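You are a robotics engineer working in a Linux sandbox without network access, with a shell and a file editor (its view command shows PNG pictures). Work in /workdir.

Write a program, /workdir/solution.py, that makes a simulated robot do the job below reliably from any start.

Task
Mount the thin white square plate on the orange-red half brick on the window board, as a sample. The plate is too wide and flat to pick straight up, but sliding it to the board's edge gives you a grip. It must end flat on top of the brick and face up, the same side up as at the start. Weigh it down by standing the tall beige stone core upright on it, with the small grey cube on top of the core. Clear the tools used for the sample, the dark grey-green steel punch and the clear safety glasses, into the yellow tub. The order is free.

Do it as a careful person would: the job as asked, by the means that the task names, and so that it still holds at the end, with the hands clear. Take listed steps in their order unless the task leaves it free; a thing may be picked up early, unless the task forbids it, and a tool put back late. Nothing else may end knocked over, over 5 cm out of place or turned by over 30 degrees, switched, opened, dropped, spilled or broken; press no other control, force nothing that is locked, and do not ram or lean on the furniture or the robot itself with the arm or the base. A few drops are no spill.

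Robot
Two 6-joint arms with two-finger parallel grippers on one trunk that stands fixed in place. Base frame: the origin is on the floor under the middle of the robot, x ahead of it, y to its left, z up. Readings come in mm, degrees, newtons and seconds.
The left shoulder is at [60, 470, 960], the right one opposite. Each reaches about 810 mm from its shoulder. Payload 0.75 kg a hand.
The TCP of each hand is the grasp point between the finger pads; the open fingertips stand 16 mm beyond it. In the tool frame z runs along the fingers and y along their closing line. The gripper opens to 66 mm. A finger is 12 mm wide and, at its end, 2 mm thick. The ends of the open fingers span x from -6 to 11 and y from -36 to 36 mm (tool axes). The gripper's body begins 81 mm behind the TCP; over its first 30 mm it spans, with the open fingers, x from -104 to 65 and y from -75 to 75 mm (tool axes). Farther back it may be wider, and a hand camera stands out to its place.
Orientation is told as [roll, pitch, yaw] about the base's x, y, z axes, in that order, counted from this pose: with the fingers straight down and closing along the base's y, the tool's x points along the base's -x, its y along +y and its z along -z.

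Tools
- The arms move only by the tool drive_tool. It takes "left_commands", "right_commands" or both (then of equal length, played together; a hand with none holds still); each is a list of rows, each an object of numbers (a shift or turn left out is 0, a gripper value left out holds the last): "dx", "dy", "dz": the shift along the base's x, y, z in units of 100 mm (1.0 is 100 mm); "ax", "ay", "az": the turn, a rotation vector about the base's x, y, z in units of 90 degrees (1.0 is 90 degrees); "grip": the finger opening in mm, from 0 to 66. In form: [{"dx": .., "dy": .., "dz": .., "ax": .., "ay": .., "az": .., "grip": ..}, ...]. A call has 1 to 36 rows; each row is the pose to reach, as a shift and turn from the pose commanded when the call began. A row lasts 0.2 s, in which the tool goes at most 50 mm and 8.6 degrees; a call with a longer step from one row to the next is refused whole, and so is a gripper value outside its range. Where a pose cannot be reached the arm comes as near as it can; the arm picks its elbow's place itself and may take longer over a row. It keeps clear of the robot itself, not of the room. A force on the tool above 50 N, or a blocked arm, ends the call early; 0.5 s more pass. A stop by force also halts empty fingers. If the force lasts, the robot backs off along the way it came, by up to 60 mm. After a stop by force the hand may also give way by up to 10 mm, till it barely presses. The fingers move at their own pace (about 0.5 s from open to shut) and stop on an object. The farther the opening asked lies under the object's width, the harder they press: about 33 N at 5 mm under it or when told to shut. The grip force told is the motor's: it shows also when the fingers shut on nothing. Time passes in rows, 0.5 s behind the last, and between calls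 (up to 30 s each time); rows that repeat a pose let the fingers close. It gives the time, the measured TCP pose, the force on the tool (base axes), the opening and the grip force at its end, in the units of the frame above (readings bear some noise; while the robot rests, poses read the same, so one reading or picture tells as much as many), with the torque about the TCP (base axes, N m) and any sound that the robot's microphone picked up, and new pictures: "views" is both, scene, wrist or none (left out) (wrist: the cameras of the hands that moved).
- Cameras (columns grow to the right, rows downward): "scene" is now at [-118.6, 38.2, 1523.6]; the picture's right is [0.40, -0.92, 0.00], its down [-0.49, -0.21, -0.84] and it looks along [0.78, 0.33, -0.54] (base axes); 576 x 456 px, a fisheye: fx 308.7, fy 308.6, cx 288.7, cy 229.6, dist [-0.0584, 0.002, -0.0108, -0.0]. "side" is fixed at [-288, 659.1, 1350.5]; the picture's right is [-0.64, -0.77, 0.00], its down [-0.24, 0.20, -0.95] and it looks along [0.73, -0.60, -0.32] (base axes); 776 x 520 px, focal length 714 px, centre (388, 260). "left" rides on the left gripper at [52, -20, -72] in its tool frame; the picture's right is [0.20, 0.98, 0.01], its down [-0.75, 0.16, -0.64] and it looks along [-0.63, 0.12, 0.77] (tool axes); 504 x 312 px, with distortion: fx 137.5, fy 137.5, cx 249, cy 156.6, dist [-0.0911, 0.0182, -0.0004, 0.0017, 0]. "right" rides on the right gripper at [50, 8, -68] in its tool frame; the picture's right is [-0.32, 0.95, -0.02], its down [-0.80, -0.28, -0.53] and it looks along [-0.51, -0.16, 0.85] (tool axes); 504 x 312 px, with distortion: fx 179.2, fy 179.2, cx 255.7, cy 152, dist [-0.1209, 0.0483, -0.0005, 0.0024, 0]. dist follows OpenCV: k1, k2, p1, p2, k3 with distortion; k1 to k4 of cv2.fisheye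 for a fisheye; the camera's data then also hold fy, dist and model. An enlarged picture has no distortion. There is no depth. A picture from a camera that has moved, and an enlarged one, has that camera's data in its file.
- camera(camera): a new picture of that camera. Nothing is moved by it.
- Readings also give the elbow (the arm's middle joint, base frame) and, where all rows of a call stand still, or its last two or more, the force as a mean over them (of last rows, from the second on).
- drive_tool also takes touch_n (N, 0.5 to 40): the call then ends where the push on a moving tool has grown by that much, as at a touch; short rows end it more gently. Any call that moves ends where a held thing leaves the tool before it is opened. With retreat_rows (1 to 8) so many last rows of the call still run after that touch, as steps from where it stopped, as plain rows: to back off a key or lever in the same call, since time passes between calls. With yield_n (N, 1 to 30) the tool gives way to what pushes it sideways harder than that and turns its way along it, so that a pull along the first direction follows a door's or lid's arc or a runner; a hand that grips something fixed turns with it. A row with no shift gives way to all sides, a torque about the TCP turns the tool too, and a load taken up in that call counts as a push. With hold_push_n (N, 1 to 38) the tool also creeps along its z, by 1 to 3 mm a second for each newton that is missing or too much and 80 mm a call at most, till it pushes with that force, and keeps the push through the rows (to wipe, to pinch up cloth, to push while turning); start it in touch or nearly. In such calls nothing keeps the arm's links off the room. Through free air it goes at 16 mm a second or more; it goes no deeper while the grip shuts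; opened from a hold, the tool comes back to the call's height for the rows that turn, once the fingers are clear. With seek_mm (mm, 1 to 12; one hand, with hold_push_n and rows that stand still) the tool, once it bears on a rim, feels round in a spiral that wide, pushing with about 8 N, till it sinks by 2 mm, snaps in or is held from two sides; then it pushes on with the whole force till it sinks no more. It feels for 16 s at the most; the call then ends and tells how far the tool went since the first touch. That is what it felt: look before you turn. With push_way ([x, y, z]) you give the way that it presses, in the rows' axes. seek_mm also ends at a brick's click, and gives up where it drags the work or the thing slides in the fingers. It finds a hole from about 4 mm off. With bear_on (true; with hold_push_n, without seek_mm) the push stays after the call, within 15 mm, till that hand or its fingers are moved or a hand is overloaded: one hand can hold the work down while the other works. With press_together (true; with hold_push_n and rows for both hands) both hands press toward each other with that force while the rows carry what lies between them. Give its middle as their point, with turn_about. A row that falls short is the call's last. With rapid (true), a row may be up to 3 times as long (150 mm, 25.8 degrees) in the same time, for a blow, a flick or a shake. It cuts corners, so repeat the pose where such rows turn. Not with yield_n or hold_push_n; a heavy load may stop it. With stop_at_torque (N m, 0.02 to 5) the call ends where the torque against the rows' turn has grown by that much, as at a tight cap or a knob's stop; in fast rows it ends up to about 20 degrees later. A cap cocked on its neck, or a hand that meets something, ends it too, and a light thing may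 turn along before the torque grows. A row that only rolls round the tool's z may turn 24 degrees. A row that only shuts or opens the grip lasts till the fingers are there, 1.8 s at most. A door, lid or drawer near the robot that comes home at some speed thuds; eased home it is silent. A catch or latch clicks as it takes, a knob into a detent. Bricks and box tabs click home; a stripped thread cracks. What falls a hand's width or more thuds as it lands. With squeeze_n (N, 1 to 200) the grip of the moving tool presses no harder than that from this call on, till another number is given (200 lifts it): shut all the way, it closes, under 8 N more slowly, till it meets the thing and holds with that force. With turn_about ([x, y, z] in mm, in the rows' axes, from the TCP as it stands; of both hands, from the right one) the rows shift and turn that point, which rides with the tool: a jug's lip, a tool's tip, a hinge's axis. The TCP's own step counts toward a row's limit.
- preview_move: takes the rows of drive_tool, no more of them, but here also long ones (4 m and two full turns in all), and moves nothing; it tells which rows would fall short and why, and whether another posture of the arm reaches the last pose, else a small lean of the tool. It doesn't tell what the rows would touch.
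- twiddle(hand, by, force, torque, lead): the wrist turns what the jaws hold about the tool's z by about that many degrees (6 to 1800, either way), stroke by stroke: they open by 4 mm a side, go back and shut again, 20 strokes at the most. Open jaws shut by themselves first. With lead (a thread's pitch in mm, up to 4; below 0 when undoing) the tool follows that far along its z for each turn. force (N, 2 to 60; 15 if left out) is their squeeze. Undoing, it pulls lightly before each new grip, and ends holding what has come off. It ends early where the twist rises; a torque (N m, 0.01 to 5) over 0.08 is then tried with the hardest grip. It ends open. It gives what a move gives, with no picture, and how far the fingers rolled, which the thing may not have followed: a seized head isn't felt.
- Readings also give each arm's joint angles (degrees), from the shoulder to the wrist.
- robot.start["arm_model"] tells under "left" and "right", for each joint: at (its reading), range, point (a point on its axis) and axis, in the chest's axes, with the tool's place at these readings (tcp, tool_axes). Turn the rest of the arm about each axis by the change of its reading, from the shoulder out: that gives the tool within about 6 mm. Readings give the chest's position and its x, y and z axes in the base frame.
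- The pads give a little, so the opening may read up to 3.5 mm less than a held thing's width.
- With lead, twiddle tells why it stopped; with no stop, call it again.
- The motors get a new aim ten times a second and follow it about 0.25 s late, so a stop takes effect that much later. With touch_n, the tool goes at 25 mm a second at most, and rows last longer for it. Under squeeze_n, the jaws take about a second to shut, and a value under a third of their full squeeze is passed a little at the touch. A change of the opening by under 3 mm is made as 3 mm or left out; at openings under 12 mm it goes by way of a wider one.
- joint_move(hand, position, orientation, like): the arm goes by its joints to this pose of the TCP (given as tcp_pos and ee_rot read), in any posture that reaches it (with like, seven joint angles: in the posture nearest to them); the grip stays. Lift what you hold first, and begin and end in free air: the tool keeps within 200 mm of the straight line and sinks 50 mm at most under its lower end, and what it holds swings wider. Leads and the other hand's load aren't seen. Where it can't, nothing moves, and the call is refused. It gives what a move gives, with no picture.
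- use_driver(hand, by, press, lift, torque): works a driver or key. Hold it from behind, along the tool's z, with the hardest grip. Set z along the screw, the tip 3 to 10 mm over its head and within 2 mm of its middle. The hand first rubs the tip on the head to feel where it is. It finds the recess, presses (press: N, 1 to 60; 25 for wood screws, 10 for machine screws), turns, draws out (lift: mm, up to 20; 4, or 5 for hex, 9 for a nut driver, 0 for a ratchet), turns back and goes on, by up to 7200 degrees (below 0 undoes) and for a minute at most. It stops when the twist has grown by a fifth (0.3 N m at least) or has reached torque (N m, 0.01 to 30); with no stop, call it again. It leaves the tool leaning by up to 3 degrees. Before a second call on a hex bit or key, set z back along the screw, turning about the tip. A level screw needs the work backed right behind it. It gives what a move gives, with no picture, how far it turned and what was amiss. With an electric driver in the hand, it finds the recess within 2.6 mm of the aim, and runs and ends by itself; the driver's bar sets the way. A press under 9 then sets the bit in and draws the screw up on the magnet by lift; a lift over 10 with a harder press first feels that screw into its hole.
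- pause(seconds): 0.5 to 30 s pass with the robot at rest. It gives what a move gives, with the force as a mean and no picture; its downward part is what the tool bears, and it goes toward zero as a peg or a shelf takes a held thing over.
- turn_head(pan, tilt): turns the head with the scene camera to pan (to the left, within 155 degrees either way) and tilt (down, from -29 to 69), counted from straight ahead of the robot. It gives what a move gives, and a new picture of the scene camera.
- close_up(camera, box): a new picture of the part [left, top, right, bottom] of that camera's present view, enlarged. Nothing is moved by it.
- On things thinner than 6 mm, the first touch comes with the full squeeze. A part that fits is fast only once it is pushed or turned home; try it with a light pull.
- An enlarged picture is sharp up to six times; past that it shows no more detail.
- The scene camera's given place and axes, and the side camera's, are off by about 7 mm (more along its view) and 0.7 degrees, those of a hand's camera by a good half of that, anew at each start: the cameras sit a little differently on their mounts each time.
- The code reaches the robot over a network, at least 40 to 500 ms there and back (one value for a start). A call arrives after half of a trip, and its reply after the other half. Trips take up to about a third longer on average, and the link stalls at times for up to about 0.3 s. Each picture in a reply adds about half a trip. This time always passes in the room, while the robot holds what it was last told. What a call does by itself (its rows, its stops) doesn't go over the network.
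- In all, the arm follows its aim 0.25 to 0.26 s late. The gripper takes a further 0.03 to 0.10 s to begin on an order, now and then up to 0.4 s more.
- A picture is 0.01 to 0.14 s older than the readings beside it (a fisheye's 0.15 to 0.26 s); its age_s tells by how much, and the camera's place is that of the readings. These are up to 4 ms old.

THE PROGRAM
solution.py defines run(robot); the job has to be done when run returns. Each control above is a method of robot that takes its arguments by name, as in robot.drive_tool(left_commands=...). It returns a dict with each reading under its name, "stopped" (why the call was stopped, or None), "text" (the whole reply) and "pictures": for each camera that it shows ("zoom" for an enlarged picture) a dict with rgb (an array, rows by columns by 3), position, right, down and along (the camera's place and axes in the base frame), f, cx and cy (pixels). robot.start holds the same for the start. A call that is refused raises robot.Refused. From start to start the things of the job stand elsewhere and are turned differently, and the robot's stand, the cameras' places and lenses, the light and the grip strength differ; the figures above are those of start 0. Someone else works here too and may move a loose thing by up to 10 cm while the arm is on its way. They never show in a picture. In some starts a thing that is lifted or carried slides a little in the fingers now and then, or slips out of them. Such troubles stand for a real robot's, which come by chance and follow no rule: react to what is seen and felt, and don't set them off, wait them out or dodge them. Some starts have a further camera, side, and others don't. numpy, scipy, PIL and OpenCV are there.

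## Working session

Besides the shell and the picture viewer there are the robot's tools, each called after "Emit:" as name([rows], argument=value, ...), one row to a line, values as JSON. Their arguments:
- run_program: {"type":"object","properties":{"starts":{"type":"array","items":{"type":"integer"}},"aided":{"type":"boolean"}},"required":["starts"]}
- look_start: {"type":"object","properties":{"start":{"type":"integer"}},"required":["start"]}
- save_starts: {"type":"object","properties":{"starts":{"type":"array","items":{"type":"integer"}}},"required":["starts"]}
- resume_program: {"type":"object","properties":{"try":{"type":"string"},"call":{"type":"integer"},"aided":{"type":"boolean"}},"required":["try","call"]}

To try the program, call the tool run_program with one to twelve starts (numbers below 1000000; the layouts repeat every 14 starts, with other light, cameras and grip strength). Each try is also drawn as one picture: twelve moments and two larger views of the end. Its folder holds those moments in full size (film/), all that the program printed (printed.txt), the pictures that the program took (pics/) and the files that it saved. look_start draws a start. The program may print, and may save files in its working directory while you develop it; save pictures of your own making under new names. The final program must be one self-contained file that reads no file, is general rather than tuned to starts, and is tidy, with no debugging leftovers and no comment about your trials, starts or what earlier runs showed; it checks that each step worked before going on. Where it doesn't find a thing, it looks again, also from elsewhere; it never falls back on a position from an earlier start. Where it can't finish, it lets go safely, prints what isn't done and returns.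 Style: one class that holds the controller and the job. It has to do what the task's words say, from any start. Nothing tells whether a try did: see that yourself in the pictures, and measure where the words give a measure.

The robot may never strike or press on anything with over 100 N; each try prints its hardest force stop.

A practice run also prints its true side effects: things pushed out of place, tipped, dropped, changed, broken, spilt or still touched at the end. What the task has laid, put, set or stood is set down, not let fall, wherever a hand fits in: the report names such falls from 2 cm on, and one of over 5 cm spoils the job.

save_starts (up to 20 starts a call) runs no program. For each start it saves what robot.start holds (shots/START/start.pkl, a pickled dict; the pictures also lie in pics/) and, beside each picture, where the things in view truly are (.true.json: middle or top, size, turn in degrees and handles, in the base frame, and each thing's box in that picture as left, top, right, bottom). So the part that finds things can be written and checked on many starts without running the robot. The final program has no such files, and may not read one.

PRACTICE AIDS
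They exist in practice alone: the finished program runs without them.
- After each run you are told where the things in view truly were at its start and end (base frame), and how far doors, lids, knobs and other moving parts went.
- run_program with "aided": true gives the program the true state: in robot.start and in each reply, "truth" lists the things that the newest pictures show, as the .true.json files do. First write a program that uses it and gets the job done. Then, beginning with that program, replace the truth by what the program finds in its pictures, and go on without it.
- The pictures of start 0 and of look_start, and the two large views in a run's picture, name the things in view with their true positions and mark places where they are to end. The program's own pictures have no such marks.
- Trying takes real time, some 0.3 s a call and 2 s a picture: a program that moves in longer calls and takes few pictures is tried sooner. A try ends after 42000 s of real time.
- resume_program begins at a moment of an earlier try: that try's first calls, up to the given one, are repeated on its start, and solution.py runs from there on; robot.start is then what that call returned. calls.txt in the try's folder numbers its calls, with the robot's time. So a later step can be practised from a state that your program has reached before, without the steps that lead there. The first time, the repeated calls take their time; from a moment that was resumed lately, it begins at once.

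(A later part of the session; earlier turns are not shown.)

```bash
cd /workdir && ls && wc -l src/* && cat build.sh && cat src/p0_head.py src/p1_geom.py
```

```text
__pycache__
ba.py
build.sh
core.py
dev.py
e1.py
e2.py
e3.py
e4.py
e5.py
e6.py
e7.py
e8.py
e9.py
kin.py
layouts.pkl
lib.py
mont.py
off.py
par.sh
pics
reg.py
runs
shots
sim.py
solution.py
src
start0
summ.py
t1.py
t10.py
t11.py
t12.py
t13.py
t14.py
t15.py
t16.py
t17.py
t18.py
t19.py
t2.py
t3.py
t4.py
t5.py
t6.py
t7.py
t8.py
t9.py
v
   78 src/dev_log.py
  109 src/p0_head.py
  116 src/p1_geom.py
   92 src/p2_see.py
  290 src/p3_move.py
  137 src/p4_calib.py
  275 src/p5_find.py
  255 src/p6_plan.py
  164 src/p7_job.py
 1516 total
#!/bin/sh
# build.sh           -> final solution.py ; build.sh extra.py... -> dev build
cd /workdir; cat src/p[0-9]_*.py > core.py
if [ $# -gt 0 ]; then cat core.py src/dev_log.py "$@" > solution.py; else cp core.py solution.py; fi
python -m py_compile solution.py
"""Mounts the plate on the brick, weighs it down with core and cube, and clears the tools away.

Lengths are in mm and angles in degrees. Poses are 4 x 4 matrices in the base frame, or stacks of
them. A thing's frame lies in its middle. The board's frame lies in the right front corner of its
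top, with x toward the window and y along the front edge.
"""
import itertools

import cv2
import numpy as np
from scipy.optimize import least_squares
from scipy.sparse.csgraph import dijkstra
from scipy.spatial import ConvexHull
from scipy.spatial.transform import Rotation

X, Y, Z = range(3)

# The arms.
SIDES = {"left": -1, "right": 1}
SHOULDERS = {"left": (60, 470, 960), "right": (60, -470, 960)}
UPPER_ARM, FOREARM, HAND = (59.55, 0, 300), 300, 199.7
JOINT_LIMITS = np.array([[-150, -95, 17, -173, 8, -173], [150, 69, 168, 173, 125, 173]])
JOINT_LEVERS = np.array([9, 9, 7, 3, 3.5, 2])
FOLDED = np.array([0.0, -35, 100, 0, 105, 0])
FULL_OPENING = 66
FINGERTIP = 16
PAD_X = 2.5
REST_X, REST_Z = 160, 1150
OWN_TABLE = (-600, -620, 700), (180, 620, 836)
# First guess of each joint's lag while its angle falls and rises: at no load, and per N m.
LAGS = np.array([[(0.17, 0), (0.4, 0.35), (0.3, 0.2), (0.3, 0.7), (0.4, 1.0), (0.5, 0)],
                 [(-0.17, 0), (-0.3, 0.08), (-0.2, 0.07), (-0.3, 0.7), (-0.4, 1.0), (-0.5, 0)]])

# The room, as boxes in the board's frame.
USUAL_BOARD_HEIGHT = 865
BOARD_DEPTH, WORK_SPAN = 255, (60, 860)
ROOM = {"board": ((0, -150, -600), (500, 1150, 0)),
        "window": ((254, -150, -50), (600, 1200, 1200)),
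        "right wall": ((40, -1200, -600), (600, 40, 1200)),
        "right reveal": ((170, -150, -50), (600, 90, 1200)),
        "left wall": ((40, 1060, -600), (600, 2000, 1200)),
        "laser level": ((20, 840, -50), (300, 1100, 290))}
UNSURVEYED = (-10, 0, 0), (300, 1100, 150)

# The things: size, weight in kg, and colour with its spread. A colour is log(red / green),
# log(blue / green) and log(green), each less the board's.
SIZES = {"tub": (149, 149, 130), "brick": (70, 100, 62), "plate": (86, 86, 9),
         "core": (56, 56, 145), "punch": (182, 24, 21), "glasses": (132, 37, 38),
         "cube": (40, 40, 40)}
WEIGHTS = {"plate": 0.06, "core": 0.5, "punch": 0.35, "glasses": 0.03, "cube": 0.13}
COLOURS = {"tub": ((0.15, -0.66, 0.05), (0.08, 0.25, 0.6)),
           "brick": ((0.35, -0.33, 0.05), (0.1, 0.15, 0.45)),
           "plate": ((-0.03, 0.08, 0.75), (0.08, 0.1, 0.35)),
           "core": ((0.08, -0.15, 0.15), (0.06, 0.08, 0.45)),
           "punch": ((-0.09, 0.04, -0.2), (0.05, 0.07, 0.35)),
           "glasses": ((-0.06, 0.1, 0.3), (0.05, 0.08, 0.5)),
           "cube": ((-0.03, 0.02, -0.05), (0.05, 0.07, 0.4))}
TUB_FOOT_RADIUS, TUB_WALL = 61, 3
TUB_SLANTS = {"punch": 49, "glasses": 40}
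# Half of the least turn that leaves a thing looking the same, and the rolls at which it can rest.
SWINGS = {"tub": 0, "brick": 90, "plate": 45, "core": 90, "punch": 180, "glasses": 180, "cube": 45}
ROLLS = {"core": (0, 90), "glasses": (0, 90, 180, 270)}
TOOLS = "punch", "glasses"
SUPPORTS = {"plate": "brick", "core": "plate", "cube": "core"}
# The opening before a grip, the least width of a good grip, and its force in N.
GRIPS = {"plate": (66, 3, 200), "core": (66, 48, 200), "punch": (40, 15, 200),
         "glasses": (51, 14, 15), "cube": (62, 33, 25)}

ORDER = TOOLS + tuple(SUPPORTS)
DRAG_OPENING, DRAG_FORCE = 28, 9
RELAY_SPOT = 110, 390
MOST_TRIES = 8

# The finder.
GOOD_SCORE, FAIR_SCORE = 0.33, 0.28
EDGE_BINS = 12
UNSEEN = 0.2


class Job:
    """The controller of both arms, with its eyes, and the job that they do."""

    class Setback(Exception):
        """A step didn't go as planned."""

    def __init__(self, robot):
        self.robot = robot
        self.reading = robot.start
        self.head_picture = robot.start["pictures"]["scene"]
        self.mounts = {hand: np.linalg.inv(self.read_pose(hand))
                       @ self.told_pose(robot.start["pictures"][hand]) for hand in SIDES}
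        self.mount_errors = {camera: np.eye(4) for camera in ("scene", *SIDES)}
        self.joint_errors = {hand: np.zeros(6) for hand in SIDES}
        self.base_errors = {hand: np.eye(4) for hand in SIDES}
        self.aims = {hand: self.read_pose(hand) for hand in SIDES}
        self.lags = {hand: LAGS.copy() for hand in SIDES}
        self.goals = {hand: self.read_joints(hand) for hand in SIDES}
        self.slack = {hand: np.ones(6) for hand in SIDES}
        self.edge_models = {name: self.edge_model(name) for name in SIZES}
        self.board = self.shift(z=USUAL_BOARD_HEIGHT)
        self.board_colours = {}
        self.things = {}
        self.held = {}
        self.hands = list(SIDES)
        self.cleared = {}
        self.last_grip = None
        self.nudges = 0
        self.tub_places = {}

    # ---------------------------------------------------------------- geometry

    @staticmethod
    def turn(axis, degrees):
        angle = np.radians(degrees)
        pose = np.tile(np.eye(4), np.shape(angle) + (1, 1))
        i, j = (axis + 1) % 3, (axis + 2) % 3
        pose[..., i, i] = pose[..., j, j] = np.cos(angle)
        pose[..., j, i], pose[..., i, j] = np.sin(angle), -np.sin(angle)
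        return pose

    @staticmethod
    def shift(x=0.0, y=0.0, z=0.0):
        offset = np.stack(np.broadcast_arrays(x, y, z), -1)
        pose = np.tile(np.eye(4), offset.shape[:-1] + (1, 1))
        pose[..., :3, 3] = offset
        return pose

    @staticmethod
    def make_pose(position, rotation):
        pose = np.eye(4)
        pose[:3, :3], pose[:3, 3] = rotation.as_matrix(), position
        return pose

    @staticmethod
    def apply(pose, points):
        return np.asarray(points) @ np.swapaxes(pose[..., :3, :3], -1, -2) + pose[..., None, :3, 3]

    @staticmethod
    def combinations(*values):
        return [axis.ravel() for axis in np.meshgrid(*values, indexing="ij")]

    @staticmethod
    def corners(low, high):
        return np.array(list(itertools.product(*zip(low, high))), float)

    @staticmethod
    def rod(start, end, radius, end_radius=None, sides=8):
        """The corners of a prism or cone between two points."""
        along = np.subtract(end, start) / np.linalg.norm(np.subtract(end, start))
        across = np.cross(along, (0, 0, 1) if abs(along[Z]) < 0.9 else (1, 0, 0))
        across /= np.linalg.norm(across)
        angles = np.arange(sides)[:, None] * 2 * np.pi / sides
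        ring = np.cos(angles) * across + np.sin(angles) * np.cross(along, across)
        return np.vstack([start + ring * radius, end + ring * (end_radius or radius)])

    def link_poses(self, hand, joints):
        """The frames of upper arm, forearm, wrist and tool."""
        q, side = np.moveaxis(joints, -1, 0), SIDES[hand]
        base = self.base_errors[hand] @ self.shift(*SHOULDERS[hand])
        upper = base @ self.turn(Z, side * q[0]) @ self.turn(Y, q[1])
        fore = upper @ self.shift(*UPPER_ARM) @ self.turn(Y, q[2] - 90)
        wrist = fore @ self.shift(FOREARM) @ self.turn(X, side * q[3]) @ self.turn(Y, q[4])
        tool = wrist @ self.shift(HAND) @ self.turn(X, side * q[5]) @ self.turn(Y, 90)
        return upper, fore, wrist, tool

    def tool_pose(self, hand, joints):
        return self.link_poses(hand, joints)[-1]

    def joints_for(self, hand, pose):
        """Inverse kinematics with the elbow up. Out of reach, the elbow comes out straight."""
        pose = np.linalg.inv(self.base_errors[hand]) @ pose
        wrist = pose[..., :3, 3] - HAND * pose[..., :3, Z] - SHOULDERS[hand]
        reach, upper = np.linalg.norm(wrist, axis=-1), np.linalg.norm(UPPER_ARM)

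        def corner(near, far):
            cosine = (near ** 2 + reach ** 2 - far ** 2) / (2 * near * reach)
            return np.degrees(np.arccos(np.clip(cosine, -1, 1)))

        waist = np.degrees(np.arctan2(wrist[..., Y], wrist[..., X]))
        rise = np.degrees(np.arcsin(wrist[..., Z] / reach))
        shoulder = np.degrees(np.arctan2(UPPER_ARM[Z], UPPER_ARM[X])) - rise - corner(upper, FOREARM)
        dip = corner(FOREARM, upper) - rise
        rest = self.turn(Y, -dip) @ self.turn(Z, -waist) @ pose @ self.turn(Y, -90)
        roll = np.degrees(np.arctan2(rest[..., 1, 0], -rest[..., 2, 0]))
        pitch = np.degrees(np.arccos(np.clip(rest[..., 0, 0], -1, 1)))
        spin = np.degrees(np.arctan2(rest[..., 0, 1], rest[..., 0, 2]))
        side = SIDES[hand]
        return np.stack([side * waist, shoulder, dip + 90 - shoulder, side * roll, pitch,
                         side * spin], -1)

    def read_pose(self, hand):
        angles = Rotation.from_euler("xyz", self.reading[f"{hand}_ee_rot"], degrees=True)
        return self.make_pose(self.reading[f"{hand}_tcp_pos"], angles) @ self.turn(Y, 180)

    def read_joints(self, hand):
        return self.joints_for(hand, self.base_errors[hand] @ self.read_pose(hand))

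    def joints(self, hand):
        """The true joint angles, as far as they are known."""
        return self.read_joints(hand) + self.joint_errors[hand]

    def tool(self, hand):
        return self.tool_pose(hand, self.joints(hand))

    def opening(self, hand):
        return self.reading[f"{hand}_gripper_width"]

    def arm_parts(self, hand, opening):
        """The arm as blocks of eight corners, each with the number of its link; fingers first."""
        def finger(side, near, far):
            return np.array([(PAD_X + x * width / 2, side * (opening / 2 + y * thickness), z)
                             for x in (-1, 1) for y in (0, 1) for z, width, thickness in (near, far)])

        tip, knuckle, root = (FINGERTIP, 9, 3), (-44, 38, 29), (-70, 40, 29)
        lens = self.mounts[hand][:3, 3]
        blocks = [finger(side, *ends) for ends in ((knuckle, tip), (root, knuckle)) for side in (-1, 1)]
        blocks += [self.corners((-28, -72, -100), (32, 72, -70)),
                   self.corners((-112, -22, -138), (-30, 22, -97)),
                   self.corners(lens - (14, 13, 24), lens + (17, 13, 8)),
                   self.corners((-28, -25, -140), (28, 25, -100))]
        return [(3, block) for block in blocks] + [
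            (2, self.corners((-22, -28, -22), (70, 28, 42))),
            (1, self.corners((-25, -32, -28), (290, 32, 28))),
            (0, self.corners((-25, -45, 0), (70, 45, 325)))]
```

```bash
cd /workdir && cat src/p2_see.py src/p3_move.py
```

```text
    # ---------------------------------------------------------------- pictures

    def told_pose(self, picture):
        axes = np.array([picture["right"], picture["down"], picture["along"]]).T
        return self.make_pose(picture["position"], Rotation.from_matrix(axes))

    @staticmethod
    def lens(f, cx, cy):
        return np.array([[f, 0, cx], [0, f, cy], [0, 0, 1.0]])

    def camera_pose(self, view):
        """Where a view was truly taken from, as far as the calibration tells."""
        camera = view["camera"]
        pose = view["mount"] @ self.mount_errors[camera]
        if camera in SIDES:
            pose = self.tool_pose(camera, view["joints"] + self.joint_errors[camera]) @ pose
        return pose

    def project(self, view, points):
        rays = self.apply(np.linalg.inv(self.camera_pose(view)), points) @ view["lens"].T
        return np.clip(rays[..., :2] / np.maximum(rays[..., 2:], 1), -9999, 9999)

    def unproject(self, view, pixels, height):
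        pose = self.camera_pose(view)
        rays = np.c_[pixels, np.ones(len(pixels))] @ np.linalg.inv(view["lens"]).T @ pose[:3, :3].T
        return pose[:3, 3] + rays * (height - pose[Z, 3]) / rays[:, 2:]

    def covered(self, view, blocks, rim):
        """The pixels of a view that convex blocks cover, with a rim round them."""
        mask = np.zeros(view["rgb"].shape[:2], np.uint8)
        for block in blocks:
            hull = cv2.convexHull(self.project(view, block).round().astype(np.int32))
            cv2.fillConvexPoly(mask, hull, 1)
        return cv2.dilate(mask, np.ones((2 * rim + 1, 2 * rim + 1))) > 0

    def scene_view(self, points):
        """Close-ups of the head camera that take in the points, joined into one picture."""
        head = self.head_picture
        local = self.apply(np.linalg.inv(self.told_pose(head) @ self.mount_errors["scene"]), points)
        rays = local[:, :2] / local[:, 2:]
        pixels = cv2.fisheye.distortPoints(rays[None], self.lens(head["f"], head["cx"], head["cy"]),
                                           np.array(head["dist"], float))[0]
        limit = np.array(head["rgb"].shape[1::-1]) - 1
        low, high = np.clip(pixels.min(0), 0, limit), np.clip(pixels.max(0), 0, limit)
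        count = max(1, round((high[0] - low[0]) / (0.45 * head["f"])))
        cuts = np.linspace(low[0], high[0], count + 1)
        tiles = []
        for left, right in zip(cuts, cuts[1:]):
            box = max(left - 4, 0), low[1], min(right + 4, limit[0]), high[1]
            reply = self.robot.close_up(camera="scene", box=[int(side) for side in box])
            tiles.append(reply["pictures"]["zoom"])
        return self.join(tiles, rays)

    def join(self, tiles, rays):
        f = np.clip(max(tile["f"] for tile in tiles), 1100, 1500)
        lens, size = self.lens(f, *(-f * rays.min(0))), (f * np.ptp(rays, axis=0)).astype(int)
        rgb, seen = np.zeros((size[1], size[0], 3), np.uint8), np.zeros(size[::-1], bool)
        for tile in tiles:
            warp = (lens @ np.linalg.inv(self.lens(tile["f"], tile["cx"], tile["cy"])))[:2]
            inside = cv2.warpAffine(np.ones(tile["rgb"].shape[:2]), warp, size) > 0.999
            rgb[inside] = cv2.warpAffine(np.asarray(tile["rgb"], np.uint8), warp, size)[inside]
            seen |= inside
        view = {"camera": "scene", "mount": self.told_pose(tiles[0]), "lens": lens, "rgb": rgb}
        for hand in SIDES:
            links = self.link_poses(hand, self.joints(hand))
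            parts = self.arm_parts(hand, self.opening(hand))
            seen &= ~self.covered(view, [self.apply(links[link], block) for link, block in parts], 3)
        return {**view, "seen": seen}

    def hand_view(self, hand):
        """A new picture of a hand's camera, redrawn without distortion."""
        picture = self.robot.camera(camera=hand)["pictures"][hand]
        rgb, lens = np.asarray(picture["rgb"], np.uint8), self.lens(220, 300, 220)
        maps = cv2.initUndistortRectifyMap(
            self.lens(picture["f"], picture["cx"], picture["cy"]),
            np.array(picture.get("dist", np.zeros(5)), float), None, lens, (600, 440), cv2.CV_32FC1)
        view = {"camera": hand, "mount": self.mounts[hand], "lens": lens,
                "joints": self.read_joints(hand),
                "rgb": cv2.remap(rgb, *maps, cv2.INTER_CUBIC)}
        seen = cv2.remap(np.ones(rgb.shape[:2]), *maps, cv2.INTER_LINEAR) > 0.999
        fingers = [self.apply(self.tool(hand), block)
                   for _, block in self.arm_parts(hand, self.opening(hand))[:2]]
        return {**view, "seen": seen & ~self.covered(view, fingers, 5)}

    def plan_view(self, view, frame, xs, ys):
        """What a view shows of a level plane, as seen from above, and where it shows it."""
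        x, y = np.meshgrid(xs, ys, indexing="ij")
        points = self.apply(frame, np.dstack([x, y, np.zeros_like(x)]))
        pixels = self.project(view, points).astype(np.float32)
        seen = cv2.remap(view["seen"].astype(np.uint8), pixels, None, cv2.INTER_NEAREST) > 0
        return cv2.remap(view["rgb"], pixels, None, cv2.INTER_CUBIC), seen

    # ---------------------------------------------------------------- keeping clear

    @staticmethod
    def surface_points(block, spacing):
        block = block.reshape(2, 2, 2, 3)
        lengths = [np.linalg.norm(np.diff(block, axis=axis), axis=-1).max() for axis in range(3)]
        weights = [np.linspace((1, 0), (0, 1), int(length / spacing) + 2) for length in lengths]
        grid = np.einsum("ai,bj,ck,ijkl->abcl", *weights, block)
        outer = np.ones(grid.shape[:3], bool)
        outer[1:-1, 1:-1, 1:-1] = False
        return grid[outer]

    def tub_content(self):
        tub = self.things.get("tub")
        return {} if tub is None else {name: self.shift(*tub[:3, 3]) @ pose
                                       for name, pose in self.cleared.items()}

    def obstacles(self, ignore=()):
        """Name, pose and half size of all that an arm may meet."""
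        boxes = [("table", np.eye(4), OWN_TABLE)] + [(name, self.board, ROOM[name]) for name in ROOM]
        if not self.things:
            boxes.append(("things", self.board, UNSURVEYED))
        found = [(name, frame @ self.shift(*np.mean(box, 0)), np.ptp(box, axis=0) / 2)
                 for name, frame, box in boxes]
        found += [(name, pose, np.array(SIZES[name]) / 2)
                  for name, pose in {**self.things, **self.tub_content()}.items()]
        return [obstacle for obstacle in found if obstacle[0] not in ignore]

    def gap(self, poses, points, obstacles, enough=40):
        """For each pose, the least distance from its points to the obstacles, up to enough."""
        gaps = np.full(len(poses), float(enough))
        middle = points.mean(0)
        radius = np.linalg.norm(points - middle, axis=1).max()
        for name, pose, half in obstacles:
            local = np.linalg.inv(pose) @ poses
            near = self.distance(name, half, self.apply(local, [middle]))[:, 0] - radius < gaps
            if near.any():
                distances = self.distance(name, half, self.apply(local[near], points))
                gaps[near] = np.minimum(gaps[near], distances.min(1))
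        return gaps

    @staticmethod
    def distance(name, half, points):
        """The signed distance of points in an obstacle's frame from its surface."""
        x, y, z = np.moveaxis(points, -1, 0)
        if name == "core":
            beyond = [np.hypot(x, y) - half[X]]
        elif name == "punch":
            beyond = [np.abs(x) - half[X], np.hypot(y, z) - np.interp(x, (-91, -52), (3, 12))]
        elif name == "tub":
            radius = np.interp(z, (-half[Z], half[Z]), (TUB_FOOT_RADIUS, half[X]))
            beyond = [np.abs(np.hypot(x, y) - radius + TUB_WALL / 2) - TUB_WALL / 2]
        else:
            beyond = [np.abs(x) - half[X], np.abs(y) - half[Y]]
        beyond = np.array(beyond + [np.abs(z) - half[Z]])
        return np.sqrt((np.maximum(beyond, 0) ** 2).sum(0)) + np.minimum(beyond.max(0), 0)

    def thing_points(self, name):
        points = self.edge_models[name][0]
        return points[::len(points) // 250 + 1]

    def leeway(self, hand, joints):
        """How far postures are from the nearest joint limit."""
        angles = joints - self.joint_errors[hand]
        return np.minimum(angles - JOINT_LIMITS[0], JOINT_LIMITS[1] - angles).min(-1)

    def clearance(self, hand, joints, opening=None, touching=()):
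        """The room round the arm in each posture. Fingers and load may be touching some obstacles."""
        links, everything, others = self.link_poses(hand, joints), self.obstacles(), self.obstacles(touching)
        parts = self.arm_parts(hand, self.opening(hand) if opening is None else opening)
        gaps = [self.gap(links[3], self.surface_points(block, 9), others) for _, block in parts[:2]]
        for link, block in parts[2:]:
            spacing, padding = (16, 2) if link == 3 else (30, 10)
            points = self.surface_points(block, spacing)
            gaps.append(self.gap(links[link], points, everything, 40 + padding) - padding)
        if hand in self.held and opening is None:
            name, in_hand = self.held[hand]
            gaps.append(self.gap(links[3] @ in_hand, self.thing_points(name), others))
        return np.min(gaps, 0)

    @staticmethod
    def difference(start, end):
        """The shift and the turn, as a rotation vector, that lead from poses to other poses."""
        turn = end[..., :3, :3] @ np.swapaxes(start[..., :3, :3], -1, -2)
        return end[..., :3, 3] - start[..., :3, 3], Rotation.from_matrix(turn).as_rotvec(degrees=True)

    def line(self, start, end, spacing=8):
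        """Poses along the straight way between two poses."""
        offset, turn = self.difference(start, end)
        count = int(max(np.linalg.norm(offset), 3 * np.linalg.norm(turn)) / spacing) + 2
        shares = np.linspace(0, 1, count)[:, None]
        poses = self.shift(*(start[:3, 3] + shares * offset).T)
        poses[:, :3, :3] = Rotation.from_rotvec(shares * turn, degrees=True).as_matrix() @ start[:3, :3]
        return poses

    def between(self, hand, start, end):
        """Postures from one to another: a load goes straight if it can, else by the joints."""
        if hand in self.held:
            path = self.joints_for(hand, self.line(*self.tool_pose(hand, np.array([start, end]))))
            if np.abs(np.diff(path, axis=0)).max() < 12 and self.leeway(hand, path).min() > 0:
                return path
        return np.linspace(start, end, int(np.abs((end - start) * JOINT_LEVERS).sum() / 14) + 2)

    def vias(self, hand, ends):
        """Clear postures to pass between two others: raised, drawn back or folded ones."""
        direct = self.between(hand, *ends)
        anchors = self.tool_pose(hand, direct[[0, len(direct) // 2, -1]])
        back, up = self.combinations((-80, -40, 0, 50, 110, 180), (0, 30, 70, 130, 200))
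        poses = [*(self.shift(-back, 0, up)[:, None] @ anchors), anchors @ self.shift(z=-70)]
        vias = self.joints_for(hand, np.vstack(poses))
        if hand not in self.held:
            folded = np.tile(FOLDED, (16, 1))
            folded[:, 0], folded[:, 5] = self.combinations((*ends[:, 0], 45, 80),
                                                           (*ends[:, 5], 0, 120))
            vias = np.vstack([vias, folded])
        vias = vias[self.leeway(hand, vias) > 4]
        return vias[self.clearance(hand, vias) > 10]

    def route(self, hand, goal):
        """The legs of a short, clear way to a posture. A load stays over the board if it can."""
        ends = np.array([self.goal(hand), goal])
        nodes, at_ends = np.vstack([ends, self.vias(hand, ends)]), self.clearance(hand, ends)
        beyond = np.maximum(40 - self.on_board(self.tool_pose(hand, nodes))[:, X], 0)
        tolls, legs = 30 + 5 * beyond * (hand in self.held), {}
        for margin in (25, 12, 4) if at_ends[1] > -3 else ():
            costs = np.linalg.norm((nodes[:, None] - nodes) * JOINT_LEVERS, axis=-1) + tolls
            while True:
                lengths, previous = dijkstra(costs, indices=0, return_predecessors=True)
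                if np.isinf(lengths[1]):
                    break
                chain = [1]
                while chain[0] != 0:
                    chain.insert(0, previous[chain[0]])
                pairs = list(zip(chain, chain[1:]))
                for pair in pairs:
                    if pair not in legs:
                        leg = self.between(hand, *nodes[list(pair)])
                        legs[pair] = leg, self.clearance(hand, leg)
                    leg, room = legs[pair]
                    away = np.linalg.norm((leg[:, None] - ends) * JOINT_LEVERS, axis=-1)
                    needed = np.minimum((at_ends - 2 + margin * away / 250).min(1), margin)
                    if (room < needed).any():
                        costs[pair] = np.inf
                        break
                else:
                    return [legs[pair][0] for pair in pairs]
        raise self.Setback(f"the {hand} arm has no clear way")

    # ---------------------------------------------------------------- moving

    def joint_loads(self, hand, joints):
        """For each joint, 1 and gravity's torque about it in N m: what its lag depends on."""
        upper, fore, wrist, tool = self.link_poses(hand, joints)
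        load = WEIGHTS[self.held[hand][0]] if hand in self.held else 0
        masses = [(0.9, fore), (0.8, wrist), (0.35 + load, tool)]
        axes = [(upper, Y, 0), (upper, Y, 1), (fore, Y, 1), (fore, X, SIDES[hand]), (wrist, Y, 1),
                (tool, Z, 0)]
        loads = np.ones(np.shape(joints) + (2,))
        for joint, (link, axis, sign) in enumerate(axes):
            lever = sum(mass * (at - link)[..., :3, 3] for mass, at in masses[joint // 2:])
            torque = np.cross(lever, (0, 0, -9.81e-3))
            loads[..., joint, 1] = sign * (torque * link[..., :3, axis]).sum(-1)
        return loads

    def send(self, hand, aims, **options):
        """Commands tool poses in turn, with more rows where a step is too long for one."""
        poses = [self.aims[hand]]
        for aim in aims:
            offset, turn = self.difference(poses[-1], aim)
            too_long = np.linalg.norm(offset) > 49 or np.linalg.norm(turn) > 8
            poses += list(self.line(poses[-1], aim, 22)[1:]) if too_long else [aim]
        poses = np.array(poses[1:])
        while len(poses):
            offsets, turns = self.difference(self.aims[hand], poses[:36])
            fits = np.linalg.norm(np.diff(turns, axis=0), axis=1) < 8.5
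            count = 1 + int(np.cumprod(fits).sum())
            rows = [dict(zip(("dx", "dy", "dz", "ax", "ay", "az"), map(float, row)))
                    for row in np.c_[offsets / 100, turns / 90][:count]]
            self.aims[hand], poses = poses[count - 1], poses[count:]
            self.drive(hand, rows, **options)

    def drive(self, hand, rows, **options):
        self.reading = self.robot.drive_tool(**{f"{hand}_commands": rows}, **options)
        if self.reading["stopped"]:
            self.aims[hand], self.goals[hand] = self.read_pose(hand), self.read_joints(hand)
            raise self.Setback(f"the {hand} arm was stopped: {self.reading['stopped']}")

    def goal(self, hand):
        """The posture that an arm was last meant to take."""
        return self.goals[hand] + self.joint_errors[hand]

    def follow(self, hand, path, pace, learn=False):
        """Moves along postures at up to pace mm a row, aiming ahead by each joint's lag.

        A joint's slack goes from 0, while its angle falls, to 1, while it rises. The lags can
        be learnt from a move that ends in free air.
        """
        offsets, turns = self.difference(*self.tool_pose(hand, np.array([path[:-1], path[1:]])))
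        steps = np.max([np.linalg.norm(offsets, axis=1), 5.5 * np.linalg.norm(turns, axis=1),
                        4 * np.abs(np.diff(path, axis=0)).max(1)], 0)
        marks = np.r_[0, np.cumsum(steps + 1e-6)]
        times = np.linspace(0, 1, int(1.5 * marks[-1] / pace) + 3)[1:]
        eased = marks[-1] * times ** 2 * (3 - 2 * times)
        targets = np.transpose([np.interp(eased, marks, angles) for angles in path.T])
        loads, lags, slack, aims = self.joint_loads(hand, targets), self.lags[hand], self.slack[hand], []
        for target, load in zip(targets - self.joint_errors[hand], loads):
            slack[:] = np.clip(slack + (target - self.goals[hand]) * JOINT_LEVERS / 1.2, 0, 1)
            falling, rising = (lags * load).sum(-1)
            aims.append(target - falling - slack * (rising - falling))
            self.goals[hand] = target
        poses = self.tool_pose(hand, np.array(aims))
        self.send(hand, np.linalg.inv(self.base_errors[hand]) @ poses)
        if learn:
            miss = np.clip(self.joints(hand) - path[-1], -1.5, 1.5) * [slack == 0, slack == 1]
            lags += 0.7 * loads[-1] * (miss / (loads[-1] ** 2).sum(1))[..., None]

    def miss(self, hand, pose):
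        offset, turn = self.difference(self.tool(hand), pose)
        return np.linalg.norm(offset) + np.linalg.norm(turn)

    def glide(self, hand, pose, pace=10, learn=False):
        """Moves the tool straight to a pose."""
        path = self.joints_for(hand, self.line(self.tool_pose(hand, self.goal(hand)), pose))
        if np.abs(np.diff(path, axis=0)).max() > 25:
            raise self.Setback(f"the {hand} arm can't go straight there")
        self.follow(hand, path, pace, learn)

    def close_in(self, hand, poses):
        """Glides through poses, making up for what it misses them by. Gives that correction."""
        correction = np.zeros(3)
        for pose in poses:
            for _ in range(3):
                self.glide(hand, self.shift(*correction) @ pose)
                miss = (pose - self.tool(hand))[:3, 3]
                correction = np.clip(correction + 0.75 * miss, -12, 12)
                if np.linalg.norm(miss) < 2.5:
                    break
            if np.linalg.norm(miss) > 7:
                raise self.Setback(f"something is in the {hand} hand's way")
        return self.shift(*correction)

    @staticmethod
    def overtravel(hand, pose, force):
        """How far below a pose the soft arm has to aim to press down with a force in N."""
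        reach = np.linalg.norm(pose[..., :2, 3] - SHOULDERS[hand][:2], axis=-1)
        return 1.5 + force * (reach / 640) ** 2

    def feel(self, hand, pose, above=7, below=16):
        """Lowers the tool in small steps from above a pose till it bears on something."""
        correction = self.close_in(hand, self.shift(z=np.array([above + 11, above])) @ pose)
        firm = self.overtravel(hand, pose, 3.5)
        for height in np.arange(above, -below - firm, -0.7 * firm)[1:]:
            self.glide(hand, correction @ self.shift(z=height) @ pose)
            reached = self.tool(hand)[Z, 3] - pose[Z, 3]
            if reached - height > firm + (2 if reached > 3 else 0):
                return correction
        raise self.Setback(f"the {hand} hand met nothing to bear on")

    def travel(self, hand, pose):
        """Moves the tool to a pose by a clear way."""
        for leg in self.route(hand, self.joints_for(hand, pose)):
            self.follow(hand, leg, 24 if hand in self.held else 40, learn=True)

    def set_fingers(self, hand, opening, **options):
        self.drive(hand, [{"grip": float(opening)}] * 2, **options)

    def rest_pose(self, hand):
        return (self.shift(REST_X, SHOULDERS[hand][Y], REST_Z) @ self.turn(Z, -70 * SIDES[hand])
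                @ self.turn(Y, 180))

    def reset_aim(self, hand):
        """Commands the present aim outright, so that later rows count from a known pose."""
        aim = self.aims[hand]
        angles = Rotation.from_matrix((aim @ self.turn(Y, 180))[:3, :3]).as_euler("xyz", degrees=True)
        self.reading = self.robot.joint_move(
            hand=hand, position=aim[:3, 3].tolist(), orientation=angles.tolist(),
            like=list(self.reading[f"{hand}_joint angles"]))

    def draw_back(self, hand):
        """Brings a hand to rest while the room is unknown: toward the trunk first, then sideways."""
        tool = self.tool(hand)
        self.glide(hand, self.shift(REST_X - tool[X, 3], 0, REST_Z - tool[Z, 3]) @ tool, 40)
        self.reset_aim(hand)
        self.glide(hand, self.rest_pose(hand), 40, learn=True)

    def rest(self, hand):
        if self.miss(hand, self.rest_pose(hand)) > 40:
            self.travel(hand, self.rest_pose(hand))
            self.reset_aim(hand)
```

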